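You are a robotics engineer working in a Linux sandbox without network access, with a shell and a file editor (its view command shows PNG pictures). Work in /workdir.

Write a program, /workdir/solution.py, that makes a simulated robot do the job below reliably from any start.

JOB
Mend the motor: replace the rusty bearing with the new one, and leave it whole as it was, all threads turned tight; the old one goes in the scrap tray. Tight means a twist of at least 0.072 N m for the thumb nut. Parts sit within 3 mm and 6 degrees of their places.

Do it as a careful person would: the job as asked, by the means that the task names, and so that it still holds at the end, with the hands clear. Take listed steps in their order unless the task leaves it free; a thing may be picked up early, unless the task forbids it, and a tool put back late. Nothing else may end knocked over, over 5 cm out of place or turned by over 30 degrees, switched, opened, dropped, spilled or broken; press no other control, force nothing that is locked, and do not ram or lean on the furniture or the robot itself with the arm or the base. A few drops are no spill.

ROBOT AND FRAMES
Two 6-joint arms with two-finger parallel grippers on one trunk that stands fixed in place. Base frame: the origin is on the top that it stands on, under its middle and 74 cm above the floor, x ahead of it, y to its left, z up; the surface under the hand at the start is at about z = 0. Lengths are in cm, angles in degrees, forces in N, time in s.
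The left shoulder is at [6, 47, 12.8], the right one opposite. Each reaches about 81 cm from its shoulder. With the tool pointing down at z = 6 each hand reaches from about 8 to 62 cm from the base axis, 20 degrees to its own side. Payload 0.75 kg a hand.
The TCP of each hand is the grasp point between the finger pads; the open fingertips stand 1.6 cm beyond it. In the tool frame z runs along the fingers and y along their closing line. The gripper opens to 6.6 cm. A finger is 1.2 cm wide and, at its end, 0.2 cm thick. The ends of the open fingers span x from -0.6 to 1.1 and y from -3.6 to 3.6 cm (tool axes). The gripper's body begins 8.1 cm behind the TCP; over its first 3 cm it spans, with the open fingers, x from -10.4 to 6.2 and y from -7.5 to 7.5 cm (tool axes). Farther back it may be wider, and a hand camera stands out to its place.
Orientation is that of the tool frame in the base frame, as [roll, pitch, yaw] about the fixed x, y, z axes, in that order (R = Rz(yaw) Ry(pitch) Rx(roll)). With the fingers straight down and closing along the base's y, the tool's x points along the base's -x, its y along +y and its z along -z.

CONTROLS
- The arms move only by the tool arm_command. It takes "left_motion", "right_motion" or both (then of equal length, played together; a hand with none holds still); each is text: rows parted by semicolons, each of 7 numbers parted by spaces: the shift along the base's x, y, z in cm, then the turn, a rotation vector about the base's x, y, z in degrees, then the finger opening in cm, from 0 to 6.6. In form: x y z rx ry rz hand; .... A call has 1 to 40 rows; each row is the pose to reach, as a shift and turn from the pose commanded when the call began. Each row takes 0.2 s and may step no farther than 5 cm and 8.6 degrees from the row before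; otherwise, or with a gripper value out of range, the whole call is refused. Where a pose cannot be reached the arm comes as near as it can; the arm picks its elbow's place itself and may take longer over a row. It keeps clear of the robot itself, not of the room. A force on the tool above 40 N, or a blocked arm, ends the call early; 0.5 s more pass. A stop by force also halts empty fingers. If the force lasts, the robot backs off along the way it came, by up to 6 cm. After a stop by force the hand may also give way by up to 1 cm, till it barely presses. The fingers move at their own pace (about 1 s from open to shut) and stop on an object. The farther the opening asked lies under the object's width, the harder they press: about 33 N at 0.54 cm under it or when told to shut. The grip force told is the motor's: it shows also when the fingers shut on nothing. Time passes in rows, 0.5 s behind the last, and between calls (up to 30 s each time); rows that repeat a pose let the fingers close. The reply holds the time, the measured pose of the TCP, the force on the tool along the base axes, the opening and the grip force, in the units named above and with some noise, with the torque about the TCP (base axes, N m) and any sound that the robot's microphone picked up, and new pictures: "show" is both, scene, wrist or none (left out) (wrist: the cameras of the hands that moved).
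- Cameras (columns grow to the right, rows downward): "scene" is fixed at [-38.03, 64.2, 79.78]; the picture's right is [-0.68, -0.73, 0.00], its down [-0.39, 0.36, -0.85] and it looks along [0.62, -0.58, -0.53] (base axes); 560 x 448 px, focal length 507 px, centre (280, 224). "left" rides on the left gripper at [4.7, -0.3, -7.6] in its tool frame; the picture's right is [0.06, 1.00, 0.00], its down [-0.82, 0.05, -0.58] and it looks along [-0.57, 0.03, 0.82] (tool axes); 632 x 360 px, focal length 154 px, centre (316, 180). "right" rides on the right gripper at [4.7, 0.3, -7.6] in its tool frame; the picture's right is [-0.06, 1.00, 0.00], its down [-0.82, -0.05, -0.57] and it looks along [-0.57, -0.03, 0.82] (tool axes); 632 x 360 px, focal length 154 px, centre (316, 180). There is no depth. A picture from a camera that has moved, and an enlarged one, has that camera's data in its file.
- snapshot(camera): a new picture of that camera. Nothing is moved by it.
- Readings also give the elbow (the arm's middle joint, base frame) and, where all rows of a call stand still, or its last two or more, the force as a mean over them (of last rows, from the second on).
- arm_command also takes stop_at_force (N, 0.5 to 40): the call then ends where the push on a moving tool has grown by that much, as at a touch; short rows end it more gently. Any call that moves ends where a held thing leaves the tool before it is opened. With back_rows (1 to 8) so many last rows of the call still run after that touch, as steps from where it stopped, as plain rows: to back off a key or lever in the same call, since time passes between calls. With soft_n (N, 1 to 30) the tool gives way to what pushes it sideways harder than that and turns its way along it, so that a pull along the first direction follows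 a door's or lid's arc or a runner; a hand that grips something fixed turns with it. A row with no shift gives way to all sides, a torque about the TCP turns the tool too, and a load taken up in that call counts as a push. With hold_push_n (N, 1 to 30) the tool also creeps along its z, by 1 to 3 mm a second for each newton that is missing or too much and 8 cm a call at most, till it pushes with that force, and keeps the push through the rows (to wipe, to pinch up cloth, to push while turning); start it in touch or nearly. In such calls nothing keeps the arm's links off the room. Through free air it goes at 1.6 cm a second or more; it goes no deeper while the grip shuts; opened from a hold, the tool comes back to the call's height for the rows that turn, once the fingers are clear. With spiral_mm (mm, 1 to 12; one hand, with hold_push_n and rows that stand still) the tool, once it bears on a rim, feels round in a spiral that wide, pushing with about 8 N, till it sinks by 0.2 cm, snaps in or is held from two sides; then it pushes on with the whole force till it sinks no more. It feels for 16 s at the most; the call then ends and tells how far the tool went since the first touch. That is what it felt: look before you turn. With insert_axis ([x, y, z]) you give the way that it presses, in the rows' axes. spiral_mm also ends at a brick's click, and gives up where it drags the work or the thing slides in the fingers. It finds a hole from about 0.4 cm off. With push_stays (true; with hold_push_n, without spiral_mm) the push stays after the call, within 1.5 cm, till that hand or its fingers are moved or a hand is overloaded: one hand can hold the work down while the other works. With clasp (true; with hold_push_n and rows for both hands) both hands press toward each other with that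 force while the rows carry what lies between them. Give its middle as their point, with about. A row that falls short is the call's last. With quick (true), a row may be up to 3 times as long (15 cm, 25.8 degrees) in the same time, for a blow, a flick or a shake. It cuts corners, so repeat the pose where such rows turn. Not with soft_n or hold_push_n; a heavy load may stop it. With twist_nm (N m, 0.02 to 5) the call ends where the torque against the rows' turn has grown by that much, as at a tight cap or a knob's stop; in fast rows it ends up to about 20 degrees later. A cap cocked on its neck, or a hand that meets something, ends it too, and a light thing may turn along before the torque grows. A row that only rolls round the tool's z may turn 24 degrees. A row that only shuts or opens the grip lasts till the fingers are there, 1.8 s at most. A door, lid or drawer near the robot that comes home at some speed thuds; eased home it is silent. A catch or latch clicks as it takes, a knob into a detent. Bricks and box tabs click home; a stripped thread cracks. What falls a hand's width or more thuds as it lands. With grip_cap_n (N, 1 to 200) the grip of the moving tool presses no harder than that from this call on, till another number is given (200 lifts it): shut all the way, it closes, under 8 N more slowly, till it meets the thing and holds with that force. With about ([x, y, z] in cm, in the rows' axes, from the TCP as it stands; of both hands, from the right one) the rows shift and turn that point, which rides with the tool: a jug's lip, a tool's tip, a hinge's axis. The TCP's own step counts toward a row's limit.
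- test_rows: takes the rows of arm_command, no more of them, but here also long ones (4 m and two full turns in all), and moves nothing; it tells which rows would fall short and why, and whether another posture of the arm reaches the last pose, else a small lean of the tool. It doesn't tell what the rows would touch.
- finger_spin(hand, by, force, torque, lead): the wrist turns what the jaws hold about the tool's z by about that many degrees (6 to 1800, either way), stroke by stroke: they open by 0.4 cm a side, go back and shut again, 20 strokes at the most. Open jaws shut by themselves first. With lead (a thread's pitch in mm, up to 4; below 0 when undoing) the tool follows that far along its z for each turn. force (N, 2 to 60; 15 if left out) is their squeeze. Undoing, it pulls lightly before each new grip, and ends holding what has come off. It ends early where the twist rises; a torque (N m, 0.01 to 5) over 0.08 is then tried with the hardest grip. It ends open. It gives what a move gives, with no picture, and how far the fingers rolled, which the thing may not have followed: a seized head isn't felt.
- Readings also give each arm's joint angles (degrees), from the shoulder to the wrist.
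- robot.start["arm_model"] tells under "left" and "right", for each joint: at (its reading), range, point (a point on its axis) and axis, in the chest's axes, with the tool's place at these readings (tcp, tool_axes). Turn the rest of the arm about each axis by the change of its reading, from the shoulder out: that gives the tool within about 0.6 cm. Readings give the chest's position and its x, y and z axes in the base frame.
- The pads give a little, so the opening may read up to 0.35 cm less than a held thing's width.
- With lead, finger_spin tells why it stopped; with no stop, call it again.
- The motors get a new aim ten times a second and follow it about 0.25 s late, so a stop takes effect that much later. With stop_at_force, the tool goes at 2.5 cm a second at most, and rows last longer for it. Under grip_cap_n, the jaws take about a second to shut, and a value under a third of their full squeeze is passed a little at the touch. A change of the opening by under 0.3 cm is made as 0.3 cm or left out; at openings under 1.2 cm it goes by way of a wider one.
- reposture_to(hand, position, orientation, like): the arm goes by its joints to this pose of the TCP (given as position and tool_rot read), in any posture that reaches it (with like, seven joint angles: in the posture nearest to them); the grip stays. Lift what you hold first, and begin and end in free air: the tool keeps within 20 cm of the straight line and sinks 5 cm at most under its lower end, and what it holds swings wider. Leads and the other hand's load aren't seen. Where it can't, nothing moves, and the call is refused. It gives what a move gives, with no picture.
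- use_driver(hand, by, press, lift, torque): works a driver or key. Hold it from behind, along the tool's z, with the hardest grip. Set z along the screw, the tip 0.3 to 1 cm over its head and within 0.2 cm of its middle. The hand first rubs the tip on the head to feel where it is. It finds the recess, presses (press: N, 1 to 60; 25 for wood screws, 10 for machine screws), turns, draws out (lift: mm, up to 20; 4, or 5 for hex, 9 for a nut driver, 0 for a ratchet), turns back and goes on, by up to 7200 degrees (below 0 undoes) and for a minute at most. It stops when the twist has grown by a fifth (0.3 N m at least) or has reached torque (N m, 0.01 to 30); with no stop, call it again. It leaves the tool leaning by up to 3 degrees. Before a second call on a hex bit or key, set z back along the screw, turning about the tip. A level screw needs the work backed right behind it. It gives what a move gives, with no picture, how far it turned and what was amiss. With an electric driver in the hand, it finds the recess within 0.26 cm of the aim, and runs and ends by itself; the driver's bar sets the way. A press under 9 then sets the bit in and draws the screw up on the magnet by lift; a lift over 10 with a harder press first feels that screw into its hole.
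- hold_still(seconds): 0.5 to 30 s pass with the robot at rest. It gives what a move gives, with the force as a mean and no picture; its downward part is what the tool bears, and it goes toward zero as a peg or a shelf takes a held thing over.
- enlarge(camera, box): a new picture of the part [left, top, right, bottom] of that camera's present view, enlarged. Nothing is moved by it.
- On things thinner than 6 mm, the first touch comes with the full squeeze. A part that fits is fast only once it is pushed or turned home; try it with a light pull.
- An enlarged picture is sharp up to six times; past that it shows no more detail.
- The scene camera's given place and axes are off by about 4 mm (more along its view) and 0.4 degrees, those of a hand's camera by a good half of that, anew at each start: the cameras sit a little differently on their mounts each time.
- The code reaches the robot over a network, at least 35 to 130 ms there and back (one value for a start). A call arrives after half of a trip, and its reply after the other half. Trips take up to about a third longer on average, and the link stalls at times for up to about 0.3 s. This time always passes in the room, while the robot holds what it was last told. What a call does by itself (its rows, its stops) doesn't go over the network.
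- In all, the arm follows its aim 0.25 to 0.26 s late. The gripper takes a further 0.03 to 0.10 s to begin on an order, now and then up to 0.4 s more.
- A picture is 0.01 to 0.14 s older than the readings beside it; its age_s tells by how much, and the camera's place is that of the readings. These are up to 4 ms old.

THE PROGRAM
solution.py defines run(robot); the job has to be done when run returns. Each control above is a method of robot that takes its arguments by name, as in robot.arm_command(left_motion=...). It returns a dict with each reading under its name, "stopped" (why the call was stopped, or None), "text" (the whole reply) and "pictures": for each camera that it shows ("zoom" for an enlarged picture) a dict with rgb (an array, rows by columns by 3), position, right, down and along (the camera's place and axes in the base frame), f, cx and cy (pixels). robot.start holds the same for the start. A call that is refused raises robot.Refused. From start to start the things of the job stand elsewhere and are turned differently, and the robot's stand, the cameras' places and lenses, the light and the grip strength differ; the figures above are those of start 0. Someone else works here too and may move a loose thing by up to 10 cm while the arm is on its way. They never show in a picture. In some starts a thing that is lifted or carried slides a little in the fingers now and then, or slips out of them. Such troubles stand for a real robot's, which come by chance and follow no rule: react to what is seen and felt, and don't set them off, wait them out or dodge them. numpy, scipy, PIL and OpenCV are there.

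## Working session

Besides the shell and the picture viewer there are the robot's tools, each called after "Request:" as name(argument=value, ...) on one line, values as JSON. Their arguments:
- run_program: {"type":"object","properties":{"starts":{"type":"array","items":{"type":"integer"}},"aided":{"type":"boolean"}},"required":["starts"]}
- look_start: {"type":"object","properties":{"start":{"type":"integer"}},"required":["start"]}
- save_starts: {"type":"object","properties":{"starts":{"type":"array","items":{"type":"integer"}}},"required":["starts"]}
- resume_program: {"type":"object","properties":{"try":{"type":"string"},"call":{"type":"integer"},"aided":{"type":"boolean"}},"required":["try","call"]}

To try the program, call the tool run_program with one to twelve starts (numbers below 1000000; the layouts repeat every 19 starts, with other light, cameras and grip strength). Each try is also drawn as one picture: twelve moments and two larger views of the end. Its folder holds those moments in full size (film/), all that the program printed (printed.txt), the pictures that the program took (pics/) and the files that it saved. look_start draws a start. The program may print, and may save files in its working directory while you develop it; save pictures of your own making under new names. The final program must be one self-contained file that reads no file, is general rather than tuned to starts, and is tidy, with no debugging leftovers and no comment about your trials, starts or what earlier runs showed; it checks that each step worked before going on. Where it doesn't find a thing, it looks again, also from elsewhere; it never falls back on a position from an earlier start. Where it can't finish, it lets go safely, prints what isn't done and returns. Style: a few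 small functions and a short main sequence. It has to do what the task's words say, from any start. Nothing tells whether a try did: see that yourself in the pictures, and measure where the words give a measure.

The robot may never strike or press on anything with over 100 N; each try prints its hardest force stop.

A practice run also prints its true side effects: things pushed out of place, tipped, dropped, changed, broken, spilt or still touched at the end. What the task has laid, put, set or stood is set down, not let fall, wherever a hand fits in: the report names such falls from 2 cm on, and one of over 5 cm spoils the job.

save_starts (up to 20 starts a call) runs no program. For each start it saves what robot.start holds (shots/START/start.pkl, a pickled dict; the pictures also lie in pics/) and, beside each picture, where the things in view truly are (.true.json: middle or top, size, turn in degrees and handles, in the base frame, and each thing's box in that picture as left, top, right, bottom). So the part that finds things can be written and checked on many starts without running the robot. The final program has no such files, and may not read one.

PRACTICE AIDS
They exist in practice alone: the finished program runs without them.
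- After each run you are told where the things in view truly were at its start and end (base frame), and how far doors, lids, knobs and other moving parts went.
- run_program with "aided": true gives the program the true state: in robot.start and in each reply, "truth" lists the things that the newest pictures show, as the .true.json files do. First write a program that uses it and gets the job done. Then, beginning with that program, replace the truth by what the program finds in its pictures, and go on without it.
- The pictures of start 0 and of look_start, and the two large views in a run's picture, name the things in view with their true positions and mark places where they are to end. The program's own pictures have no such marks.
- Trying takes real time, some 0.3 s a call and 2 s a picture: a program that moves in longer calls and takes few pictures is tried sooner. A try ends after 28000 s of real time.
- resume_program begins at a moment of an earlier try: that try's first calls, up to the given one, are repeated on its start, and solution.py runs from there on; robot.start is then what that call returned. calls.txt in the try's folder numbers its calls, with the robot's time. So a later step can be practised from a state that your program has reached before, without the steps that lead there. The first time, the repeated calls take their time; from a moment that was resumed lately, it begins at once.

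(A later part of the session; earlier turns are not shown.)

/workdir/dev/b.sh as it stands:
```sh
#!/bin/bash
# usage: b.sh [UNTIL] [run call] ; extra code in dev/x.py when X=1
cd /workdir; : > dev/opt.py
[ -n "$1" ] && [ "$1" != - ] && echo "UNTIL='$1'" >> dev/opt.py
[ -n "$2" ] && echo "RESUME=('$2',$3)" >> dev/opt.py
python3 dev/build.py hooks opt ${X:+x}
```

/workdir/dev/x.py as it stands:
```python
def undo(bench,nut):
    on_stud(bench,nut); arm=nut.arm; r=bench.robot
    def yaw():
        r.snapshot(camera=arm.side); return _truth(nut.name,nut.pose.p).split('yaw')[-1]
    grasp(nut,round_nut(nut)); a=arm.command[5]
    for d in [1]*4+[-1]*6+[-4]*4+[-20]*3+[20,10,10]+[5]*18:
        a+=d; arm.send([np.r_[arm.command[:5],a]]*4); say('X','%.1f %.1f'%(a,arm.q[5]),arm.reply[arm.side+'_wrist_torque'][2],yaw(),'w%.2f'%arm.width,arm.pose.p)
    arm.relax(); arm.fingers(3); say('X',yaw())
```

```bash
cd /workdir; cat src/6*.py
```

```text
# ---------------------------------------------------------------- finding and holding things

class Thing:
    """Something on the bench, and the pose in which it was seen last."""

    def __init__(self, name, shape, pose):
        self.name, self.shape, self.pose = name, shape, pose

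    def on_motor(self):
        return self.pose.p[2] > 5

    def turns(self, step, most=180):
        """The turns about its axis that make it look different."""
        count = min(self.shape.symmetry // 2, most) // step
        return step * np.arange(-count, count + 1)


class Part(Thing):
    """A part of the motor.

    width: where the fingers take it; tips: how high above its foot they then end; gates: heights of its foot at which
    it is centred on its way down; proud: how far above its seat it may stay until it is pressed or turned home;
    pressing: for a push fit, the opening with which the fingertips press it home.
    """
    pad, reach = PAD, REACH

    def __init__(self, name, shape, seat, arm, width, tips, gates, proud=.55, pressing=None, pose=None):
        super().__init__(name, shape, pose or seat)
        self.seat, self.arm, self.width, self.opening, self.tips = seat, arm, width, width + 1.3, tips
        self.gates, self.proud, self.pressing = gates, proud, pressing
        self.seats_seen, self.blocked = {}, []
        self.grip = self.plan_grip()    # the tool's pose in the part's frame

    def plan_grip(self, least_lean=0):
        """The most upright grip with which the arm can lift the part off its seat."""
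        for lean in range(least_lean, 40):
            R = pointing_down(self.arm.bearing(self.seat.p), lean)
            tool = Pose(self.seat.p - (*(R @ self.pad)[:2], (R @ TIP_CORNER)[2] - self.tips), R)
            if self.arm.comfortable(tool.moved(self.lift() * Z), self.reach):
                return self.seat.inverse() @ tool
        raise Trouble(f'the {self.name} is out of reach')

    def lift(self):
        return self.gates[0] + .7 - self.seat.p[2]

    def target(self):
        """Its seat, as its arm saw it."""
        return self.seats_seen.get(self.arm, self.seat)

    def level(self):
        """The height of the TCP at which it passes over the motor."""
        return max(LEVEL, SHAFT_TOP + 2 + self.grip.p[2])

    def lying(self):
        return self.pose.tilt() > 45

    def tool(self, rise=0):
        """The pose of the tool that grips it where it is."""
        return ((self.pose if self.lying() else self.pose.upright()) @ self.grip).moved(rise * Z)

    def hover(self):
        return self.tool(self.shape.height - self.tips + 2)

    def mislaid(self):
        """The poses in which it may be if it did not come to rest as it should: on the motor, too high or askew."""
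        tilts = [np.zeros(3), *circle(5, 0, 6), *circle(11, 0, 8)]
        poses = [self.pose, *[self.target().moved(rise * Z) for rise in (0, .7, 1.4, 2.1)]]
        return [pose.moved(turn=tilt) for pose in poses for tilt in tilts] if self.on_motor() else []


class Nut(Part):
    """It is held on the axis of the last joint, with the fingers as upright as the arm can have them."""
    pad, reach = PAD * Z, UTMOST
    HEAD = Pose(1.2 * Z)
    unwound = 0

    def lift(self):
        return .5

    def mislaid(self):
        """It may also lie on its side."""
        middle = self.pose(self.HEAD.p) + (.825 - 1.2) * Z * (not self.lying())
        toppled = [Pose(middle, rotation(turn * Z) @ rotation(90 * Y)) @ self.HEAD.inverse() for turn in range(0, 360, 15)]
        return super().mislaid() + toppled

    def side_grips(self):
        """Options for best_grip as it lies; the first, which slant towards its foot, let it be stood up at once."""
        yaw, head = heading(self.pose.R[:, 2]), self.pose(self.HEAD.p)
        pose = Pose(head, rotation(yaw * Z) @ rotation(90 * Y)) @ self.HEAD.inverse()
        ways = [(0, -35), (0, -28), (0, -22), (0, 0), (180, 0), (0, 20), (180, -20), *product((90, -90), (0, 12, 24))]
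        tools = [Pose(head, pointing_down(yaw + turn, lean)) @ Pose((-.25, 0, -1.3)) for turn, lean in ways]
        return [(pose, pose.inverse() @ tool, 10 * k + 200 * (k > 2)) for k, tool in enumerate(tools)]


def fit(view, shape, starts, span, turns):
    """The pose near one of the starts that fits the picture best, and how well: 0 to 1."""
    best = starts[0], 0
    for pose, _ in sorted((search(view, shape, start, span, turns) for start in starts), key=merit)[:-16:-1]:
        spin = 2 if shape.symmetry else 5 if pose.tilt() > 45 else .01
        pose, share = refine(view, shape, pose, (.5, .5, .5, 1.5, 1.5, spin), reaches=(12, 8, 6, 4, 3, 2, 2))
        if share > best[1] + .03 and view.painted(shape.paint, pose)[0] > .4:
            best = pose, share
        if best[1] > .78:
            break
    return best


def look(arm, thing, span, turns=(0,), others=()):
    """Looks for the thing within span of its last pose, or else of the others; tells whether it was seen."""
    view = arm.view_of(thing.shape, thing.pose, span + .5)
    pose, share = fit(view, thing.shape, [view.deeper(thing.pose, depth) for depth in (0, -.3, .3, -.7, .7)], span, turns)
    if others and share < .75:
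        other, other_share = fit(view, thing.shape, others, span, turns)
        if other_share > share + .05:
            pose, share = other, other_share
    seen = share > (.6 if span > 1 else .5)
    if seen:
        thing.pose = pose
    return seen


def oversee(arm, point):
    """Brings the hand's camera over a point, at a height that is clear of everything."""
    bearing, radius, height = arm.bearing(point), np.clip(arm.radius(point), 32, 43), LEVEL + 5
    lean = np.degrees(np.arctan2(arm.radius(point) - radius, height))
    arm.opening = arm.opening if arm.load else WIDE
    arm.travel(Pose(arm.polar(radius, bearing, height), pointing_down(bearing, lean)), LEVEL)


def rough_places(bench, arm, thing):
    """Poses on the table that look like the thing from afar: first near its last place, then anywhere."""
    last, tried, colour = thing.pose.upright(0), [], thing.shape.paint[0][0]
    alike = [other.pose(other.shape.rims) for other in bench.things.values()
             if other is not thing and other.shape.paint[0][0] == colour]
    oversee(arm, last.p)
    view = arm.view()
    view.colours[colour] *= view.outside(alike)
    for _ in range(2):
        pose, _ = search(view, thing.shape, last, 15, thing.turns(8), tried)
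        tried.append(pose.p)
        yield pose
    bench.survey()
    for view in bench.views:
        view.colours[colour] *= view.outside(alike)
    yield from bench.candidates(thing.shape, thing.turns(8))[:4]


def guesses(bench, arm, thing):
    """Where the thing may be: at its last place, or at others where it shows from above."""
    last = thing.pose
    yield last
    for thing.pose in rough_places(bench, arm, thing):
        oversee(bench.use(arm), thing.pose.p)
        if look(arm, thing, 2.5, thing.turns(4), thing.mislaid()):
            yield thing.pose
    thing.pose = last


def best_grip(bench, part, options, *without):
    """Of the options (pose of the part, grip, drawback), the pose and grip that are in reach and leave most room."""
    arm, feel, best = part.arm, bench.feeler(bench.relief(part, *without), part.opening), None
    for pose, grip, drawback in options:
        tool = pose @ grip
        roll = abs(arm.inverse(tool)[5])
        failures = sum(norm(rotvec(tool.R @ R.T)) < 25 for R in part.blocked)
        cost = 8 * np.sum(np.maximum(2 - feel(tool), 0) ** 4) + drawback + max(roll, 45) / 5 + 300 * failures
        if roll < 165 and arm.comfortable(tool) and feel(tool.moved(3 * Z)).min() > .5 and (not best or cost < best[0]):
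            best = cost, pose, grip
    return best and best[1:]


def turned(part, pose, grips):
    """Options for best_grip: the turns of the pose that leave the part's look the same, with each grip."""
    turns = [turn for turn in range(-180, 180, 15) if turn % (part.shape.symmetry or 1) == 0]
    return [(pose.moved(turn=turn * Z), grip, abs(turn) / 10 + 10 * k) for k, grip in enumerate(grips) for turn in turns]


def choose_grip(bench, part):
    """Plans the grip for the part as it lies; tells whether there is one."""
    if part.lying():
        choice = best_grip(bench, part, part.side_grips())
    elif part.on_motor():
        choice = part.pose, part.plan_grip()
    else:
        choice = best_grip(bench, part, turned(part, part.pose.upright(), [part.plan_grip(k) for k in (0, 10, 20, -10, 30, -20)]))
    part.pose, part.grip = choice or (part.pose, part.grip)
    return bool(choice)


def find(bench, part):
    """Brings the open fingers over the part and sees exactly where it is."""
    arm = bench.use(part.arm)
    for part.pose in guesses(bench, arm, part):
        for _ in range(3):
            if not choose_grip(bench, part):
                break
            planned, arm.opening = part.pose, part.opening
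            arm.travel(part.hover(), LEVEL)
            if not look(arm, part, 2, part.turns(4), part.mislaid()):
                break
            if norm(part.pose.p - planned.p) < 1.2 and norm(rotvec(part.pose.R @ planned.R.T)) < 12:
                return
    raise Trouble(f'the {part.name} was not found')


def close_in(part):
    """Lowers the open fingers round the part, for a close look."""
    part.arm.line(part.tool(.35), step=1.5)
    if not look(part.arm, part, .5):
        raise Trouble(f'the {part.name} is not between the fingers')


def grasp(part, tool):
    arm = part.arm
    arm.go(tool, within=.08)
    arm.fingers(0)
    if not -.36 < arm.width - part.width < .06:
        raise Trouble(f'the fingers did not get the {part.name}')
    arm.load = part


def see_in_hand(part):
    """Updates the grip from a look at the held part, which may have slid or swung between the fingers."""
    arm = part.arm
    part.pose = arm.pose @ part.grip.inverse()
    slid = [(arm.pose @ Pose(PAD, rotation(swing * Y)) @ Pose(-PAD) @ part.grip.inverse()).moved(-slide * Z)
            for swing in (0, -2, 2, -4, 4, -7, 7, -11, 11, -16, 16) for slide in np.arange(-.3, 1.5, .2)]
    if arm.width < part.width - .5 or not any(look(arm, part, span, part.turns(3, 6), slid) for span in (.4, 1)):
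        raise Trouble(f'the {part.name} is not in the hand')
    part.grip = part.pose.inverse() @ arm.pose


def pull_off(part):
    """Draws a push fit off its seat."""
    arm, start = part.arm, part.arm.pose
    for rise in np.arange(.5, 6, .5):
        arm.strain(start.moved(rise * Z), 8)
        if arm.pose.p[2] > start.p[2] + 2:
            return
    raise Trouble(f'the {part.name} does not come off')


def pick_up(bench, part):
    """Picks the part up, from the motor or from the table."""
    arm = part.arm
    try:
        find(bench, part)
        close_in(part)
        if part.on_motor():
            part.seats_seen.setdefault(arm, part.pose)
        grasp(part, part.tool())
    except Trouble:
        part.blocked.append(arm.pose.R)
        raise
    start, rest, part.blocked = arm.pose, part.pose.p[2], []
    if part.on_motor() and part.pressing:
        pull_off(part)
    arm.line(start.moved(max(part.gates[0] + .7 - rest if part.on_motor() else 0, 1.8) * Z), step=1)
    see_in_hand(part)
    if part.pose.p[2] < rest + .35:
        let_go(part)
        raise Trouble(f'the {part.name} did not come up')


def take(bench, part):
    """Ends with the part in the hand, held from above; a nut that lay on its side is stood up first."""
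    for _ in range(3):
        if part.arm.load is part:
            see_in_hand(part)
        else:
            pick_up(bench, part)
        if part.grip.R[2, 2] < -.7:
            return
        stand_up(bench, part)
    raise Trouble(f'the {part.name} does not stand')


def let_go(part):
    """Opens the fingers from a part that has come to rest; tells whether it is still seen there."""
    arm = part.arm
    arm.relax()
    part.pose = arm.pose @ part.grip.inverse()
    arm.fingers(part.opening)
    arm.load = None
    return look(arm, part, .6)


def back_off(arm, rise=5):
    arm.line(arm.pose.moved(rise * Z))


def set_down(part, place):
    """Carries the held part to a place on the table or in the tray and lets go of it there."""
    arm = part.arm
    arm.travel((place @ part.grip).moved(4 * Z), part.level())
    see_in_hand(part)
    arm.go((place @ part.grip).moved(.8 * Z), within=.25)
    arm.push_down(3)
    if abs((arm.pose @ part.grip.inverse()).p[2] - place.p[2]) > .9:
        raise Trouble(f'the {part.name} did not come down on its place')
    let_go(part)
    back_off(arm)


def squared(part):
    """The turn of the upright part in which the fingers that hold it close along y."""
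    return rotation((90 - heading(part.grip.R[:, 1])) * Z)


def parking_place(bench, part, attitude):
    """A bare place near the motor, with room for the hand; the attitude counts from the shoulder's direction."""
    arm, heights = part.arm, bench.relief(part)
    feel, room = bench.feeler(heights, part.opening), bench.CELL * distance_transform_edt(heights == 0) - part.shape.radius
    worth = 10 * np.minimum(room, 3.5 + part.shape.height / 2) - bench.distances(bench.motor.p)
    for leeway, gap, turn in [(0, 2, 0), *product([5], (2, 1), (0, 40, -40, 80, -80))]:
        usable = (room > gap) & bench.parking_cells(arm, leeway)
        for place in bench.CELLS[usable][np.argsort(-worth[usable])][::3]:
            pose = Pose(place + part.shape.radius * norm(attitude[:2, 2]) * Z, rotation((arm.bearing(place) + turn) * Z) @ attitude)
            if feel(pose @ part.grip).min() > gap + 1 and arm.comfortable(pose @ part.grip):
                return pose
    raise Trouble(f'there is no room for the {part.name}')


def park(bench, part):
    set_down(part, parking_place(bench, part, squared(part)))


def stand_up(bench, nut):
    """Sets down a nut that is held from the side: so nearly upright that it rights itself, or else lying handier."""
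    slant, sideways = np.degrees(np.arccos(-nut.grip.R[2, 2])), rotation(100 * Z)
    if slant < 74:
        attitude = sideways @ rotation((slant - 47) * Y) @ squared(nut)
    else:
        attitude = min((R @ rotation(90 * Y) for R in (sideways, sideways.T)), key=lambda R: (R @ nut.grip.R)[0, 0])
    set_down(nut, parking_place(bench, nut, attitude))
```

```bash
cd /workdir; cat src/7*.py src/8*.py; cat dev/hooks.py dev/build.py
```

```text
# ---------------------------------------------------------------- the steps of the job

STROKE = 160      # the last joint turns a nut between minus and plus this angle
THREAD = 2750     # how far a nut is turned to be surely off its thread
TIGHT = .11       # N m


def on_shaft(bench, z, turn=0):
    return Pose(bench.motor.p + z * Z, rotation(turn * Z))


def first_candidate(bench, shape, turns=(0,)):
    return next(iter(bench.candidates(shape, turns)), Pose(bench.motor.p - 15 * X))


def prepare(bench):
    """Finds the motor, the tray and the new bearing, and shares the parts out between the arms."""
    bench.calibrate()
    bench.survey()
    tray, spare, arm = first_candidate(bench, TRAY, range(0, 180, 10)), first_candidate(bench, NEW_BEARING), bench.roomiest()
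    seat = on_shaft(bench, 11.4)
    bench.add(Thing('scrap tray', TRAY, tray),
              Part('fan cowl', COWL, on_shaft(bench, COWL_SEAT), arm, 3.0, 8.78, (17.7, 14.2, 11.5), pressing=.8),
              Part('collar', COLLAR, on_shaft(bench, 15.9), arm, 2.0, .3, (17.5,), pressing=1.1),
              Part('fan wheel', FAN, on_shaft(bench, 13.7), arm, 2.2, .55, (17.5,)),
              Part('rusty bearing', OLD_BEARING, seat, bench.nearest(seat, tray), 3.2, .2, (17.6,), pressing=1.6),
              Part('new bearing', NEW_BEARING, seat, bench.nearest(seat, spare), 3.2, .25, (17.5, 14.2), 2.2, 1.6, spare))


def locate_nuts(bench, fan):
    """Finds the three nuts, and so the turn of the end shield, from a look at their brass round the shaft."""
    arm, axis = bench.use(fan.arm), fan.target().upright(NUT_SEAT)
    bearing, arm.opening = arm.bearing(axis.p), WIDE
    for back in (4, 7, 2):
        arm.travel(Pose(arm.polar(arm.radius(axis.p) - back, bearing, LEVEL), pointing_down(bearing, 10)), LEVEL)
        view = arm.view_of(SHIELD, axis, 1.5)
        brass, turn = max((view.painted(NUT.paint, axis, studs(turn)).sum(), turn) for turn in range(-60, 60, 2))
        if brass > 1.2:
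            return bench.add(Part('end shield', SHIELD, on_shaft(bench, 10.6, turn), arm, 4.3, 1.4, (17.6, 13.3)),
                             *[Nut(name, NUT, Pose(seat), bench.nearest(Pose(seat)), 1.7, .75, (13.8,), proud=.95)
                               for name, seat in zip(NUTS, axis.p + studs(turn))])
    raise Trouble('the thumb nuts were not found')


def take_off(bench, part):
    take(bench, part)
    park(bench, part)


def measure_seat(bench, old, new):
    """Has the arm that will fit the new bearing see where the old one sits."""
    scrapper, old.arm = old.arm, new.arm
    try:
        find(bench, old)
        close_in(old)
        new.seats_seen[new.arm] = old.pose
        back_off(new.arm, 6)
    finally:
        old.arm = scrapper


def scrap(bench, part, tray):
    """Sets the part down in the middle of the tray."""
    arm = bench.use(part.arm)
    take(bench, part)
    for tray.pose in guesses(bench, arm, tray):
        for rise in (12, 5):
            middle = Pose((*tray.pose.p[:2], TRAY_FLOOR), part.pose.upright().R)
            place = best_grip(bench, part, turned(part, middle, [part.grip]), tray)
            if not place:
                break
            arm.travel((place[0] @ part.grip).moved(rise * Z), part.level())
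            if not look(arm, tray, 3, tray.turns(6)):
                break
        else:
            set_down(part, Pose((*tray.pose.p[:2], TRAY_FLOOR), place[0].R))
            if look(arm, tray, 1, tray.turns(3, 6)) and look(arm, part, 1) and norm((part.pose.p - tray.pose.p)[:2]) < 3.5:
                return
            raise Trouble(f'the {part.name} is not in the tray')
    raise Trouble('the scrap tray was not found')


def lower_onto_seat(part):
    """Threads the held part on and lets it sink as far as it goes lightly."""
    arm, seat = part.arm, part.target()
    *gates, last = [Pose(seat.p + (z - part.seat.p[2]) * Z, seat.R) for z in part.gates]
    arm.travel([*gates, last][0].moved(.7 * Z) @ part.grip, part.level())
    see_in_hand(part)
    for gate in gates:
        arm.go(gate @ part.grip)
        see_in_hand(part)
    for seek in (False, False, True):
        arm.go(last @ part.grip)
        arm.push_down(4, seek)
        see_in_hand(part)
        error = seat.inverse() @ part.pose
        cocked = part.shape is NEW_BEARING and error.tilt() > 2.5 and not seek
        if -.4 < error.p[2] < part.proud and norm(error.p[:2]) < .4 and not cocked:
            return
        last = last.moved(np.clip(.7 * (seat.p - part.pose.p) * (X + Y), -.15, .15))
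    raise Trouble(f'the {part.name} did not slide on')


def press_home(part):
    """Presses on the top of a push fit with both fingertips, on its high side if it is cocked, until it goes no farther."""
    arm, seat = part.arm, part.target()
    R = (seat.upright() @ part.plan_grip(3)).R
    uphill = np.clip(-4 * part.pose.R[:, 2] * (X + Y), -.25, .25) * (part.shape is NEW_BEARING)
    above = Pose(part.pose((part.shape.height + .4) * Z) + uphill - R @ TIP_CORNER, R)
    home, aim = seat.p[2] + part.shape.height - (R @ TIP_CORNER)[2], above.p[:2]
    arm.line(above.moved(.6 * Z))
    arm.fingers(part.pressing)
    arm.go(above)
    for force in range(4, 41, 3):
        before = arm.pose.p
        aim = np.clip(aim + .7 * (above.p - before)[:2], above.p[:2] - .4, above.p[:2] + .4)
        reply = arm.strain(Pose((*aim, max(before[2] - .3, home - .1)), R), -force)
        ended = force > 24 and before[2] - .03 < arm.pose.p[2] < home + .35 and part.shape is NEW_BEARING
        if ended or reply['stopped'] or 'snap' in str(reply.get('heard')):
            break
    arm.relax()
    part.pose = Pose(seat.p + np.clip(arm.pose.p[2] - home - .15, 0, 2.5) * Z, seat.R)
    arm.line(above.moved(.3 * Z))


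def seated(part):
    """Whether the part, as seen last, sits as it or its old fellow did."""
    error = part.target().inverse() @ part.pose
    turn = rotvec(error.R) * (1, 1, part.shape.symmetry > 0)
    return norm(error.p[:2]) < .25 and abs(error.p[2]) < .18 and norm(turn) < 4.5


def put_on(bench, part):
    """Brings the part to its seat and makes sure that it is home."""
    clearance = part.shape.height - part.tips + 1
    take(bench, part)
    lower_onto_seat(part)
    let_go(part)
    for _ in range(3 if part.pressing else 0):
        back_off(part.arm, clearance)
        press_home(part)
        find(bench, part)
        close_in(part)
        if seated(part) or not part.on_motor():
            break
    back_off(part.arm, clearance)
    if not seated(part):
        raise Trouble(f'the {part.name} is not home')


def on_stud(bench, nut):
    """Whether the nut stands on its stud; if so, the open fingers are round it."""
    if nut.arm.load is nut or not nut.on_motor():
        return False
    find(bench, nut)
    if nut.lying() or norm(nut.pose.p - nut.target().p) > 1.2:
        return False
    close_in(nut)
    nut.seats_seen.setdefault(nut.arm, nut.pose)
    return True


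def round_nut(nut):
    """The pose of the tool round the nut on its stud, with the last joint as it stands."""
    arm, tool = nut.arm, nut.target().upright() @ nut.plan_grip()
    return tool @ Pose(R=rotation((arm.q[5] + arm.offsets[5] - arm.inverse(tool)[5]) * Z))


def stroke(nut, way):
    """Turns the nut by one stroke, to tighten (1) or to undo (-1); gives how far it went before it got tight."""
    arm = nut.arm
    arm.go(round_nut(nut).moved(.25 * Z), within=.3)
    arm.roll(-way * STROKE)
    grasp(nut, round_nut(nut))
    arm.load, start = None, arm.q[5]
    arm.roll(way * STROKE, may_stop=True, **(dict(pace=8.2, twist_nm=TIGHT) if way > 0 else {}))
    angle = abs(arm.q[5] - start)
    if arm.width < nut.width - .6:
        raise Trouble(f'the fingers slipped off the {nut.name}')
    arm.relax()
    arm.fingers(nut.opening)
    return angle


def undo(bench, nut):
    """Unscrews the nut and parks it."""
    if on_stud(bench, nut):
        nut.unwound = min(nut.unwound, THREAD - 600)
        for _ in range(14):
            if nut.unwound < THREAD:
                nut.unwound += stroke(nut, -1)
        nut.arm.roll(0)
        back_off(nut.arm, 2)
    take_off(bench, nut)


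def do_up(bench, nut):
    """Sets the nut on its stud and turns it tight."""
    if not on_stud(bench, nut):
        take(bench, nut)
        lower_onto_seat(nut)
        if not let_go(nut):
            raise Trouble(f'the {nut.name} did not stay on its stud')
    tight = any(stroke(nut, 1) < 60 for _ in range(12))
    nut.arm.roll(0)
    close_in(nut)
    back_off(nut.arm, 2.5)
    if not (tight and seated(nut)):
        raise Trouble(f'the {nut.name} is not tight')


def recover(bench):
    """After a trouble: takes the strain off the arm, notes what it lost, opens an empty hand and lifts it clear."""
    arm, part = bench.active, bench.active.load
    arm.relax()
    if part and arm.width < part.width - .5:
        lost = arm.pose @ part.grip.inverse()
        arm.load, part.pose = None, part.target() if norm((lost.p - part.seat.p)[:2]) < 2.5 else lost.upright(0)
    if not arm.load and arm.width > arm.opening + .15:
        arm.fingers(min(arm.width + 1.3, WIDE))
    if arm.pose.p[2] < LEVEL - 1:
        back_off(arm, min(LEVEL - arm.pose.p[2], 8))


def persist(bench, step, *names):
    """Does a step, with new tries after troubles."""
    for tries_left in range(4, -1, -1):
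        try:
            if tries_left < 4:
                recover(bench)
            return step(bench, *[bench.things[name] for name in names])
        except (Trouble, bench.robot.Refused):
            if not tries_left:
                raise


def give_up(bench):
    """Sets down what the hands hold and takes them away."""
    with suppress(Trouble, bench.robot.Refused):
        recover(bench)
        if bench.active.load:
            park(bench, bench.active.load)
        bench.rest()


NUTS = 'first thumb nut', 'second thumb nut', 'third thumb nut'
STEPS = [('find the motor', prepare),
         *[(f'take off the {name}', take_off, name) for name in ('fan cowl', 'collar', 'fan wheel')],
         ('find the thumb nuts', locate_nuts, 'fan wheel'),
         *[(f'undo the {name}', undo, name) for name in NUTS],
         ('take off the end shield', take_off, 'end shield'),
         ('see how the bearing sits', measure_seat, 'rusty bearing', 'new bearing'),
         ('put the rusty bearing in the scrap tray', scrap, 'rusty bearing', 'scrap tray'),
         *[(f'fit the {name}', put_on, name) for name in ('new bearing', 'end shield')],
         *[(f'do up the {name}', do_up, name) for name in NUTS],
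         *[(f'fit the {name}', put_on, name) for name in ('fan wheel', 'collar', 'fan cowl')],
         ('take the hands away', Bench.rest)]


def run(robot):
    bench = Bench(robot)
    for done, (_, *step) in enumerate(STEPS):
        try:
            persist(bench, *step)
        except (Trouble, robot.Refused) as trouble:
            give_up(bench)
            print(f'Stopped: {trouble}. Not done:', '; '.join(words for words, *_ in STEPS[done:]))
            return
    print('The motor has its new bearing and is whole again.')
# ======== DEV HOOKS ========
import pickle as _pk, time as _time, os as _os, sys as _sys, io as _io
np.set_printoptions(precision=2,suppress=True,linewidth=200)
LOG=[]; _R={}; _F=open('log.txt','a')
class Spy:
    def __init__(s,r): s._r=r; s.start=r.start; s.Refused=r.Refused; s.n=0; s.t=0; s.truth=r.start.get('truth')
    def __getattr__(s,name):
        if name.startswith('_'): raise AttributeError(name)
        def f(**k):
            try: r=getattr(s._r,name)(**k)
            except s.Refused as e: s.n+=1; say('REFUSED',name,str(e)[:200]); raise
            s.n+=1; s.t=r.get('time',s.t)
            if r.get('truth'): s.truth=r['truth']
            if r.get('stopped'): say('STOP',name,r['stopped'][:170])
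            if r.get('heard'): say('HEARD',r['heard'])
            if 'spiral_mm' in k: say('SPIRAL',[l for l in r['text'].split('\n') if 'touch' in l or 'spiral' in l or 'felt' in l][:2])
            return r
        return f
def say(*a): print('%4d %6.1f'%(_R['r'].n,_R['r'].t),*a,file=_F,flush=True)
def _pack(v): return dict(jpg=cv2.imencode('.jpg',v.rgb,[1,97,cv2.IMWRITE_JPEG_SAMPLING_FACTOR,0x111111])[1],free=np.packbits(v.free>.5),f=v.f,centre=v.centre,camera=(v.camera.p,v.camera.R))
def keep(tag,view,**k): LOG.append(dict(tag=tag,n=_R['r'].n,view=_pack(view),truth=_R['r'].truth,**k))
def flush(): _pk.dump(LOG,open('log.pkl','wb')); _pk.dump(TRACE,open('trace.pkl','wb'))
def _wrap(owner,name,after):
    old=getattr(owner,name) if isinstance(owner,type) else owner[name]
    def new(*a,**k):
        r=old(*a,**k)
        try: after(r,*a,**k)
        except Exception as e: say('HOOK',name,repr(e))
        return r
    setattr(owner,name,new) if isinstance(owner,type) else owner.__setitem__(name,new)
G=globals()
_wrap(G,'fit_motor',lambda r,view,guess:(say('motor',r[0].p,rotvec(r[0].R),'%.2f'%r[1])))
_wrap(G,'solve_calibration',lambda r,arms,sights,guess:(len(sights)%4==0 or r[1].max()>3) and say('solve',r[0].p,'%.2f'%heading(r[0].R[:,0]),[a.offsets for a in arms],r[1]))
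_wrap(G,'fit',lambda r,view,*a,**k:_R.setdefault('fits',[]).append((view,*r)))
def _truth(name,p):
    key={'rusty bearing':'bearing','new bearing':'bearing'}.get(name,'nut' if 'nut' in name else name)
    T=[t for t in _R['r'].truth or [] if key in t['name'] and 'centre' in t]
    if not T: return ''
    t=min(T,key=lambda t:norm(np.array(t['centre'][:2])-p[:2])); return 'true %s foot %.1f tilt %s yaw %s'%(t['centre'][:2],t['foot_top_z'][0],t['tilt'],t['yaw'])
def _look(r,arm,thing,span,turns=None,others=None):
    fits=_R.pop("fits"); alt=len(fits)>1 and fits[1][2]>fits[0][2]+.05; view,pose,share=fits[int(alt)]; shape=[k for k,v in G.items() if v is thing.shape]
    rel=arm.pose.inverse()(pose.p)
    say(('look' if r else 'MISS')+'*'*int(alt),thing.name,arm.side[0],span,pose.p,'tilt',np.round(np.degrees(pose.R[:2,2]),1),'yaw %.1f'%heading(pose.R[:,0]),'%.2f/%.2f'%(share,view.painted(thing.shape.paint,pose)[0]),'rel',rel,'w%.2f'%arm.width,_truth(thing.name,pose.p))
    keep('look',view,name=thing.name,shape=shape,pose=(pose.p,pose.R),share=share,ok=r,tool=(arm.pose.p,arm.pose.R),width=arm.width,span=span)
_wrap(G,'look',_look)
def _st(arm): return arm.pose.p,'F',np.array(arm.reply[arm.side+'_contact_force']),'w%.2f'%arm.width
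_wrap(Arm,"go",lambda r,arm,t,*a,**k:(norm(arm.pose.p-t.p)>k.get('within',.06)+.12 or norm(rotvec(t.R@arm.pose.R.T))>2) and say('  go err',arm.pose.p-t.p,'%.1f'%norm(rotvec(t.R@arm.pose.R.T))))
_wrap(Arm,'push_down',lambda r,arm,*a,**k:say('  push_down',*_st(arm)))
_wrap(Arm,'strain',lambda r,arm,t,f:say('  strain',f,'%.2f'%t.p[2],*_st(arm)))
_wrap(Arm,'roll',lambda r,arm,a,**k:arm.opening==0 and say('  roll',a,'%.0f'%arm.q[5],*_st(arm),'Tz',arm.reply[arm.side+'_wrist_torque'][2]))
_wrap(G,'grasp',lambda r,part,tool:isinstance(part,Nut) or say('  grasp',*_st(part.arm)))
_wrap(G,'parking_place',lambda r,b,part,*a:say('  park',part.name,r.p))
_wrap(Bench,'survey',lambda r,b:([keep('survey',v) for v in b.views],say('survey')))
_T=Trouble.__init__
def _ti(s,*a): _T(s,*a); say('TROUBLE',*a); _R.setdefault('troubles',[]).append('%d %s'%(_R['r'].n,str(a[0])[:50]))
Trouble.__init__=_ti
TRACE=[]
_send=Arm.send
def _tsend(arm,commands,may_stop=False,**o):
    a=(arm.command.copy(),arm.q.copy()); r=_send(arm,commands,may_stop,**o)
    TRACE.append(dict(n=_R['r'].n,side=arm.side,c0=a[0],q0=a[1],c1=arm.command.copy(),q1=arm.q.copy(),rows=len(commands),by=[_sys._getframe(k).f_code.co_name for k in (1,2,3,4)],opt=list(o),stopped=r['stopped'],load=arm.load and arm.load.name,opening=arm.opening,F=r[arm.side+'_contact_force'])); return r
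Arm.send=_tsend
class _P(_pk.Pickler):
    def persistent_id(s,o):
        if o is _R['r']: return 'robot'
        if isinstance(o,Shape): return [k for k,v in G.items() if v is o][0]
        if isinstance(o,type) and G.get(o.__name__) is o: return o.__name__
        if isinstance(o,View): return 'none'
class _U(_pk.Unpickler):
    def persistent_load(s,k): return _R['r'] if k=='robot' else G.get(k)
def run(robot):
    _R['r']=robot=Spy(robot); first=0
    if RESUME:
        bench,first,robot.n=_U(open('/workdir/runs/%s/ck%d.pkl'%RESUME,'rb')).load()
        for arm in bench.arms: arm.read(robot.start)
        PATCH(bench)
    else: bench=Bench(robot)
    try:
        for k,(name,step,*names) in list(enumerate(STEPS))[first:]:
            say('=====',k,name); persist(bench,G.get(step.__name__,step),*names); _P(open('ck%d.pkl'%robot.n,'wb')).dump((bench,k+1,robot.n))
            if str(k)==UNTIL: break
        print('finished',name,robot.n,robot.t)
    except (Trouble,robot.Refused) as e: print('GAVE UP in',name,e); give_up(bench)
    finally: flush(); print(_R.get('troubles',[])[:6])
RESUME=None; UNTIL=None
def PATCH(bench):
    bench.__dict__.setdefault('active',min(bench.arms,key=lambda a:a.pose.p[2]))
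    for t in bench.things.values():
        if isinstance(t,Part): t.__dict__.setdefault("proud",.95 if 'nut' in t.name else 2.2 if 'new' in t.name else .55)
import glob,sys
src=''.join(open(f).read() for f in sorted(glob.glob('/workdir/src/[0-9]*.py'))).rstrip()+'\n'
for f in sys.argv[1:]: src+='\n\n'+open('/workdir/dev/'+f+'.py').read()
open('/workdir/solution.py','w').write(src); compile(src,'solution.py','exec'); print(len(src.splitlines()),'lines')
```

```bash
cd /workdir; X=1 dev/b.sh 5 047_start33 169; ls runs/047_start33 | head -40
```

```text
1431 lines
calls.txt
ck1018.pkl
ck1022.pkl
ck111.pkl
ck137.pkl
ck164.pkl
ck169.pkl
ck263.pkl
ck354.pkl
ck438.pkl
ck464.pkl
ck474.pkl
ck506.pkl
ck560.pkl
ck598.pkl
ck686.pkl
ck784.pkl
ck85.pkl
ck873.pkl
ck904.pkl
ck963.pkl
film
film.png
log.pkl
log.txt
pics
printed.txt
solution.py
trace.pkl
```

Request:
resume_program(try="047_start33", call=169, aided=true)

```text
start 33: the program ran to its end; ended at 273 s after 87 calls; force stops 0; side effects: none; picture: runs/048_start33/film.png
truly, at the start (base frame, cm): new bearing middle [31.7, -12.0, 0.8], turned 36.0 degrees; fan wheel middle [30.0, 4.0, 14.8], turned -90.0 degrees; thumb nut middle [27.3, -0.7, 12.5], turned -90.0 degrees; fan cowl middle [30.0, 4.0, 14.3], turned -90.0 degrees; scrap tray top [21.3, -20.6, 0.4], turned -82.0 degrees; scrap tray middle [21.3, -20.6, 1.4], turned -82.0 degrees; leaflet middle [53.8, 7.3, 13.3], turned -89.0 degrees
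truly, at the end (base frame, cm): new bearing middle [31.7, -12.0, 0.8], turned 36.0 degrees; end shield middle [30.7, 4.0, 12.1], turned -90.0 degrees; fan wheel middle [5.8, 17.7, 1.1], turned -123.0 degrees; thumb nut middle [35.4, 4.0, 12.5], turned -113.0 degrees; thumb nut middle [27.3, 8.7, 12.5], turned -90.0 degrees; thumb nut middle [27.3, -0.7, 12.5], turned -90.0 degrees; fan collar middle [15.6, 14.3, 0.6], turned -103.0 degrees; fan cowl middle [28.5, 28.1, 5.1], turned -69.0 degrees; scrap tray top [21.3, -20.6, 0.4], turned -82.0 degrees; leaflet middle [53.8, 7.3, 13.3], turned -89.0 degrees; scrap tray middle [21.3, -20.6, 1.4], turned -82.0 degrees
finished undo the first thumb nut 256 272.9
[]
```

```bash
cd /workdir; cat runs/048_start33/log.txt
```

```text
 169    0.0 ===== 5 undo the first thumb nut
 172  211.0 look first thumb nut l 2 [35.83  4.02 11.62] tilt [-0.4  0.6] yaw 0.0 0.79/1.00 rel [ 0.33 -0.09  5.36] w2.99 true [35.4, 4.0] foot 11.6 tilt 0 yaw -90.0
 174  212.2 look first thumb nut l 0.5 [35.87  3.92 11.56] tilt [-1.2  1.8] yaw 0.0 0.77/1.00 rel [-0.02 -0.08  2.85] w2.99 true [35.4, 4.0] foot 11.6 tilt 0 yaw -90.0
 179  216.5 X 1.0 0.7 0.08  -90.0 w1.54 [35.79  3.94 13.79]
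 181  218.1 X 2.0 1.7 0.08  -91.0 w1.54 [35.79  3.94 13.79]
 183  219.6 X 3.0 2.7 0.11  -92.0 w1.54 [35.79  3.94 13.79]
 185  221.1 X 4.0 3.6 0.09  -93.0 w1.54 [35.79  3.94 13.79]
 187  222.5 X 3.0 3.5 -0.08  -93.0 w1.54 [35.79  3.94 13.79]
 189  224.0 X 2.0 2.7 -0.12  -93.0 w1.54 [35.79  3.94 13.79]
 191  225.5 X 1.0 1.4 -0.05  -91.0 w1.54 [35.79  3.94 13.79]
 193  227.0 X 0.0 0.5 -0.06  -91.0 w1.54 [35.79  3.94 13.79]
 195  228.4 X -1.0 -0.4 -0.08  -90.0 w1.54 [35.79  3.94 13.79]
 197  229.9 X -2.0 -1.7 -0.07  -89.0 w1.54 [35.79  3.94 13.79]
 199  231.4 X -6.0 -5.7 -0.1  -85.0 w1.54 [35.79  3.94 13.79]
 201  232.8 X -10.0 -9.7 -0.06  -81.0 w1.54 [35.79  3.94 13.79]
 203  234.3 X -14.0 -13.8 -0.02  -77.0 w1.54 [35.79  3.93 13.79]
 205  235.8 X -18.0 -17.7 -0.01  -73.0 w1.54 [35.79  3.94 13.79]
 207  237.2 X -38.0 -37.5 -0.02  -53.0 w1.54 [35.79  3.94 13.79]
 209  238.7 X -58.0 -57.6 -0.04  -33.0 w1.54 [35.79  3.93 13.79]
 211  240.2 X -78.0 -77.5 -0.04  -14.0 w1.54 [35.79  3.93 13.79]
 213  241.6 X -58.0 -58.2 0.01  -33.0 w1.54 [35.79  3.93 13.79]
 215  243.1 X -48.0 -48.4 0.05  -43.0 w1.54 [35.79  3.94 13.79]
 217  244.6 X -38.0 -38.5 0.03  -53.0 w1.54 [35.79  3.94 13.78]
 219  246.1 X -33.0 -33.2 0.04  -58.0 w1.54 [35.79  3.93 13.78]
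 221  247.5 X -28.0 -28.1 0.02  -63.0 w1.54 [35.79  3.94 13.78]
 223  249.0 X -23.0 -23.0 0.03  -68.0 w1.54 [35.79  3.93 13.78]
 225  250.5 X -18.0 -18.3 0.05  -73.0 w1.54 [35.79  3.94 13.78]
 227  251.9 X -13.0 -13.4 0.0  -78.0 w1.54 [35.79  3.94 13.78]
 229  253.4 X -8.0 -8.3 0.07  -83.0 w1.54 [35.79  3.94 13.78]
 231  254.9 X -3.0 -3.6 0.12  -88.0 w1.54 [35.79  3.94 13.78]
 233  256.4 X 2.0 1.4 0.13  -93.0 w1.54 [35.79  3.94 13.78]
 235  257.8 X 7.0 6.3 0.15  -98.0 w1.54 [35.79  3.94 13.78]
 237  259.3 X 12.0 11.2 0.16  -103.0 w1.54 [35.8   3.94 13.78]
 239  260.8 X 17.0 16.2 0.2  -106.0 w1.54 [35.79  3.94 13.77]
 241  262.2 X 22.0 21.1 0.17  -106.0 w1.54 [35.8   3.94 13.78]
 243  263.7 X 27.0 26.4 0.07  -106.0 w1.54 [35.8   3.94 13.78]
 245  265.2 X 32.0 31.4 0.09  -106.0 w1.51 [35.79  3.94 13.78]
 247  266.6 X 37.0 36.6 0.1  -106.0 w1.51 [35.8   3.98 13.78]
 249  268.1 X 42.0 41.2 0.18  -107.0 w1.51 [35.83  4.03 13.77]
 251  269.6 X 47.0 46.0 0.22  -111.0 w1.51 [35.84  4.04 13.77]
 253  271.0 X 52.0 51.1 0.17  -113.0 w1.51 [35.86  4.08 13.77]
 256  272.9 X  -113.0
```

```bash
cd /workdir; cat dev/l.sh; grep -n "=====" runs/047_start31/log.txt | sed -n 13,18p; awk '/===== 13/,/===== 16/' runs/047_start31/log.txt | cut -c1-210
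```

```text
#!/bin/bash
# l.sh RUN [from] [to] [grep]
awk -v a=${2:-0} -v b=${3:-99999} '$1>=a && $1<=b' /workdir/runs/$1/log.txt | grep -E "${4:-.}" | sed 's/the commanded pose is now the measured one//; s/(the readings are from after the stop)//; s/  */ /g; s/\[ /[/g; s/arm_command stopped in//; s/ thumb nut//' | cut -c1-180
166: 595  820.4 ===== 12 fit the end shield
178: 654  895.8 ===== 13 do up the first thumb nut
203: 781 1062.6 ===== 14 do up the second thumb nut
222: 888 1199.8 ===== 15 do up the third thumb nut
241: 999 1343.5 ===== 16 fit the fan wheel
256:1046 1403.2 ===== 17 fit the collar
 654  895.8 ===== 13 do up the first thumb nut
 662  909.4 look first thumb nut r 2 [ 33.27 -17.21   0.29] tilt [0.1 0.1] yaw -6.8 0.80/1.00 rel [1.18 0.13 5.77] w2.99 true [33.2, -18.0] foot 0.0 tilt 0 yaw -41.0
 664  910.8 look first thumb nut r 0.5 [ 33.36 -17.09   0.12] tilt [-1.1 -1.3] yaw -6.8 0.77/0.98 rel [ 0.29 -0.07  3.02] w2.99 true [33.2, -18.0] foot 0.0 tilt 0 yaw -41.0
 669  914.5 look first thumb nut r 0.4 [ 33.29 -17.32   1.18] tilt [-0.5 -0.9] yaw -6.7 0.80/1.00 rel [ 0.12 -0.01  2.39] w1.55 true [33.1, -18.3] foot 1.0 tilt 1 yaw -41.0
 673  919.8 look first thumb nut r 0.4 [40.2   0.31 14.8 ] tilt [-3.9 -6.3] yaw -0.1 0.81/1.00 rel [ 0.09 -0.01  2.47] w1.55 true [40.6, -0.7] foot 14.6 tilt 7 yaw -34.0
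 677  925.6   push_down [39.74 -0.38 14.54] F [-2.3 -2.4  7.4] w1.55
 678  925.6 look first thumb nut r 0.4 [39.98 -0.11 12.11] tilt [-0.  -0.2] yaw 0.0 0.74/0.89 rel [ 0.12 -0.02  2.49] w1.55 true [40.4, -1.0] foot 12.1 tilt 0 yaw -32.0
 681  929.4 look first thumb nut r 0.6 [39.98 -0.15 12.16] tilt [-1.7 -1. ] yaw -0.0 0.72/0.83 rel [ 0.18 -0.03  2.4 ] w3.02 true [40.4, -1.0] foot 12.1 tilt 0 yaw -32.0
 685  937.3   roll 160 159 [39.78 -0.27 13.97] F [ -8.9 -12.    0.3] w1.51 Tz 0.06
 693  949.5   roll 160 159 [39.74 -0.28 14.28] F [ -7.6 -10.2  -4.2] w1.51 Tz 0.02
 700  961.5   roll 160 159 [39.78 -0.23 13.93] F [2.7 3.7 8.3] w1.51 Tz 0.01
 711  976.3   roll 160 159 [39.79 -0.26 13.91] F [-6.5 -8.   0.2] w1.51 Tz 0.03
 724  993.2   roll 160 159 [39.77 -0.25 14.01] F [-3.  -3.2 -0.2] w1.51 Tz 0.01
 735 1008.3   roll 160 159 [39.75 -0.28 14.25] F [-5.1 -6.  -6.4] w1.51 Tz 0.03
 741 1019.1 STOP arm_command stopped in row 10 (right hand): the torque grew by the amount asked; the commanded pose is now the measured one
 743 1021.0   roll 160 22 [39.51 -0.55 14.17] F [ 0.3 -1.   5.5] w1.53 Tz 0.0
 753 1031.9 STOP arm_command stopped in row 2 (right hand): the torque grew by the amount asked; the commanded pose is now the measured one
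 755 1033.7   roll 160 -154 [39.81 -0.33 13.63] F [-3.1 -2.2  3.5] w1.51 Tz -0.03
 760 1038.7 look first thumb nut r 0.5 [39.95 -0.21 11.84] tilt [-1.5 -1.3] yaw -0.0 0.69/0.92 rel [0.2  0.03 2.26] w3.02 true [40.4, -1.0] foot 11.6 tilt 0 yaw -47.0
 761 1039.7 TROUBLE the first thumb nut is not tight
 766 1043.3 look first thumb nut r 2 [39.93 -0.17 11.67] tilt [-1.2 -1.4] yaw -0.1 0.75/1.00 rel [ 1.78 -0.06  6.23] w3.02 true [40.4, -1.0] foot 11.6 tilt 0 yaw -47.0
 768 1049.0 look first thumb nut r 0.5 [39.95 -0.21 11.61] tilt [-2.  -1.1] yaw -0.0 0.74/0.99 rel [ 0.29 -0.04  2.79] w3.02 true [40.4, -1.0] foot 11.6 tilt 0 yaw -47.0
 773 1054.6 STOP arm_command stopped in row 2 (right hand): the torque grew by the amount asked; the commanded pose is now the measured one
 775 1056.4   roll 160 -154 [40.2  -0.13 14.22] F [-1.5 -1.6  4.3] w1.44 Tz -0.07
 780 1061.5 look first thumb nut r 0.5 [39.87 -0.26 11.64] tilt [-1.3 -1.1] yaw -0.0 0.79/0.96 rel [0.39 0.07 2.22] w3.02 true [40.4, -1.0] foot 11.6 tilt 0 yaw -35.0
 781 1062.6 ===== 14 do up the second thumb nut
 789 1076.8 look second thumb nut l 2 [14.89  1.53 -0.19] tilt [-0.5  0.9] yaw -20.0 0.95/1.00 rel [0.3  0.12 6.11] w3.04 true [15.2, 1.2] foot 0.0 tilt 0 yaw -119.0
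 791 1078.3 look second thumb nut l 0.5 [14.92  1.46 -0.06] tilt [-1.3  1.3] yaw -20.0 0.82/1.00 rel [-0.04 -0.11  2.4 ] w3.04 true [15.2, 1.2] foot 0.0 tilt 0 yaw -119.0
 795 1081.1 look second thumb nut l 0.4 [14.8   1.66  1.05] tilt [-0.5  1. ] yaw -19.7 0.81/1.00 rel [-0.12  0.01  2.27] w1.51 true [15.1, 1.4] foot 1.1 tilt 1 yaw -119.0
 801 1088.8 look second thumb nut l 0.4 [31.75  3.96 14.79] tilt [-1.2  2. ] yaw 0.0 0.88/1.00 rel [-0.14  0.    2.29] w1.51 true [32.3, 3.4] foot 14.6 tilt 1 yaw -99.0
 814 1101.6   push_down [31.71  4.43 14.69] F [-3.2  2.7 -0.3] w1.53
 815 1101.6 look second thumb nut l 0.4 [31.78  4.36 12.42] tilt [-0.9  1.4] yaw -0.4 0.84/1.00 rel [-0.11  0.01  2.26] w1.53 true [32.3, 3.7] foot 12.2 tilt 2 yaw -100.0
 818 1103.4 look second thumb nut l 0.6 [31.78  4.29 12.24] tilt [-1.4  0.9] yaw -0.4 0.82/1.00 rel [-0.2  -0.01  2.38] w3.01 true [32.3, 3.7] foot 12.1 tilt 0 yaw -101.0
 823 1111.6   roll 160 159 [31.86  4.22 13.83] F [-2.4  5.1 -0.3] w1.49 Tz -0.01
 834 1125.4   roll 160 159 [31.85  4.22 14.05] F [-1.2  1.3 -7.7] w1.51 Tz 0.01
 840 1135.7   roll 160 159 [31.76  4.29 14.02] F [-3.2  5.2 -3.3] w1.53 Tz 0.0
 849 1148.4   roll 160 159 [31.84  4.24 14.1 ] F [-3.2  3.9 -1.1] w1.49 Tz 0.01
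 858 1161.0   roll 160 159 [31.79  4.29 14.03] F [-3.5  5.6 -0.7] w1.55 Tz 0.01
 866 1172.8   roll 160 160 [31.74  4.32 13.96] F [-0.1  0.9 -1.1] w1.51 Tz 0.03
 871 1182.2 STOP arm_command stopped in row 14 (left hand): the torque grew by the amount asked; the commanded pose is now the measured one
 873 1184.0   roll 160 114 [31.77  4.29 13.9 ] F [-2.3  0.9  4.4] w1.51 Tz 0.02
 880 1192.6 STOP arm_command stopped in row 3 (left hand): the torque grew by the amount asked; the commanded pose is now the measured one
 882 1194.4   roll 160 -137 [31.61  3.78 14.12] F [-0.6  1.6  4.9] w1.40 Tz -0.01
 887 1198.8 look second thumb nut l 0.5 [31.81  4.3  11.72] tilt [-1.5  1.4] yaw -0.4 0.77/1.00 rel [-0.21  0.16  2.81] w3.01 true [32.3, 3.7] foot 11.6 tilt 0 yaw -125.0
 888 1199.8 ===== 15 do up the third thumb nut
 896 1212.6 look third thumb nut r 2 [ 26.43 -18.6    0.05] tilt [-1.  -0.8] yaw -4.4 0.89/1.00 rel [0.51 0.17 5.95] w3.02 true [26.3, -19.3] foot 0.0 tilt 0 yaw -101.0
 898 1214.0 look third thumb nut r 0.5 [ 26.5  -18.51   0.12] tilt [-2.3 -1. ] yaw -4.4 0.77/1.00 rel [-0.07 -0.12  2.49] w3.02 true [26.3, -19.3] foot 0.0 tilt 0 yaw -101.0
 905 1219.1 look third thumb nut r 0.4 [ 26.44 -18.66   1.5 ] tilt [-1.2 -1.1] yaw -4.3 0.89/1.00 rel [ 0.05 -0.02  2.25] w1.55 true [26.3, -19.5] foot 1.3 tilt 1 yaw -101.0
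 909 1224.1 look third thumb nut r 0.4 [32.04 -4.61 14.59] tilt [1.1 1.5] yaw 0.1 0.82/1.00 rel [ 0.05 -0.02  2.34] w1.55 true [32.4, -5.3] foot 14.5 tilt 2 yaw -97.0
 915 1231.3   push_down [31.93 -4.9  14.5 ] F [-3.3 -3.6  5.6] w1.55
 916 1231.3 look third thumb nut r 0.4 [32.   -4.93 12.16] tilt [-0.3  0.3] yaw 0.1 0.78/1.00 rel [ 0.05 -0.02  2.35] w1.55 true [32.3, -5.7] foot 12.1 tilt 0 yaw -97.0
 919 1233.4 look third thumb nut r 0.6 [31.99 -4.92 12.18] tilt [-0.4  0.4] yaw 0.1 0.71/1.00 rel [-0.02 -0.03  2.34] w3.04 true [32.3, -5.7] foot 12.1 tilt 0 yaw -97.0
 924 1241.7   roll 160 159 [31.91 -4.88 13.89] F [3.1 7.  2. ] w1.49 Tz 0.04
 929 1251.8   roll 160 159 [31.9 -4.9 13.8] F [-0.1  0.5  1.1] w1.51 Tz -0.01
 937 1264.1   roll 160 160 [31.89 -4.93 13.9 ] F [2.5 4.2 0.4] w1.51 Tz 0.05
 948 1279.0   roll 160 159 [31.88 -4.94 13.83] F [-0.5 -0.9  0.4] w1.51 Tz 0.02
 954 1290.1   roll 160 159 [31.9  -4.94 14.1 ] F [-1.1 -0.8  0.2] w1.55 Tz 0.04
 962 1302.5   roll 160 159 [31.9  -4.88 13.8 ] F [1.4 6.6 0. ] w1.49 Tz 0.02
 975 1319.0 STOP arm_command stopped in row 14 (right hand): the torque grew by the amount asked; the commanded pose is now the measured one
 977 1320.8   roll 160 106 [31.82 -4.95 14.07] F [-1.2 -2.2  5.6] w1.51 Tz 0.0
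 991 1335.9 STOP arm_command stopped in row 3 (right hand): the torque grew by the amount asked; the commanded pose is now the measured one
 993 1337.7   roll 160 -136 [32.06 -4.96 14.07] F [-1.2  0.2  5.3] w1.51 Tz 0.0
 998 1342.5 look third thumb nut r 0.5 [32.02 -4.92 11.73] tilt [-1.   0.8] yaw 0.1 0.76/1.00 rel [ 0.   -0.01  2.98] w3.01 true [32.3, -5.7] foot 11.6 tilt 0 yaw -125.0
 999 1343.5 ===== 16 fit the fan wheel
```

```bash
cd /workdir; cat dev/ed.py; grep -il crack runs/*/log.txt; grep -h " park " runs/04[3-7]*/log.txt | sed 's/.*park //' | tr -d '[]' | awk '{print $(NF-2), $(NF-1), $1}' | sort -n | awk 'NR<=6{print} {a[NR]=$0} END{for(i=NR-3;i<=NR;i++)print a[i]}'; grep -h " park " runs/04[3-7]*/log.txt | sed 's/.*park //' | tr -d '[]' | awk '{print $(NF-1), $(NF-2), $1}' | sort -n | awk 'NR<=3{print} {a[NR]=$0} END{for(i=NR-3;i<=NR;i++)print a[i]}'; grep -h TROUBLE runs/047*/log.txt | sed 's/.*TROUBLE//' | cut -c1-70 | sort | uniq -c | sort -rn
```

```text
def sub(p,a,b,new):
    s=open(p).read(); i=s.index(a); j=s.index(b,i) if b else len(s); open(p,'w').write(s[:i]+new+s[j:])
def rep(p,a,b):
    s=open(p).read(); assert s.count(a)==1,(p,a,s.count(a)); open(p,'w').write(s.replace(a,b))
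-4.5 24. end
-1.5 19. fan
0. 18.5 fan
0. 18.5 second
1. 18. second
1. 18.5 first
48. 33. second
50. 32. end
50. 38.5 end
52.5 52. end
-22.5 27. third
-19.5 13. third
-18.5 26.5 third
46.5 44.5 end
48.5 31. end
52. 52.5 end
52.5 30.5 end
      4  the third thumb nut was not found
      2  the first thumb nut is not tight
      2  stopped in row 5 (left hand): the held thing left the tool; the comma
      1  the fingers slipped off the first thumb nut
      1  the collar is not between the fingers
      1  stopped in row 7 (right hand): the arm was blocked (upper arm on some
      1  stopped in row 4 (right hand): the held thing left the tool; the comm
```

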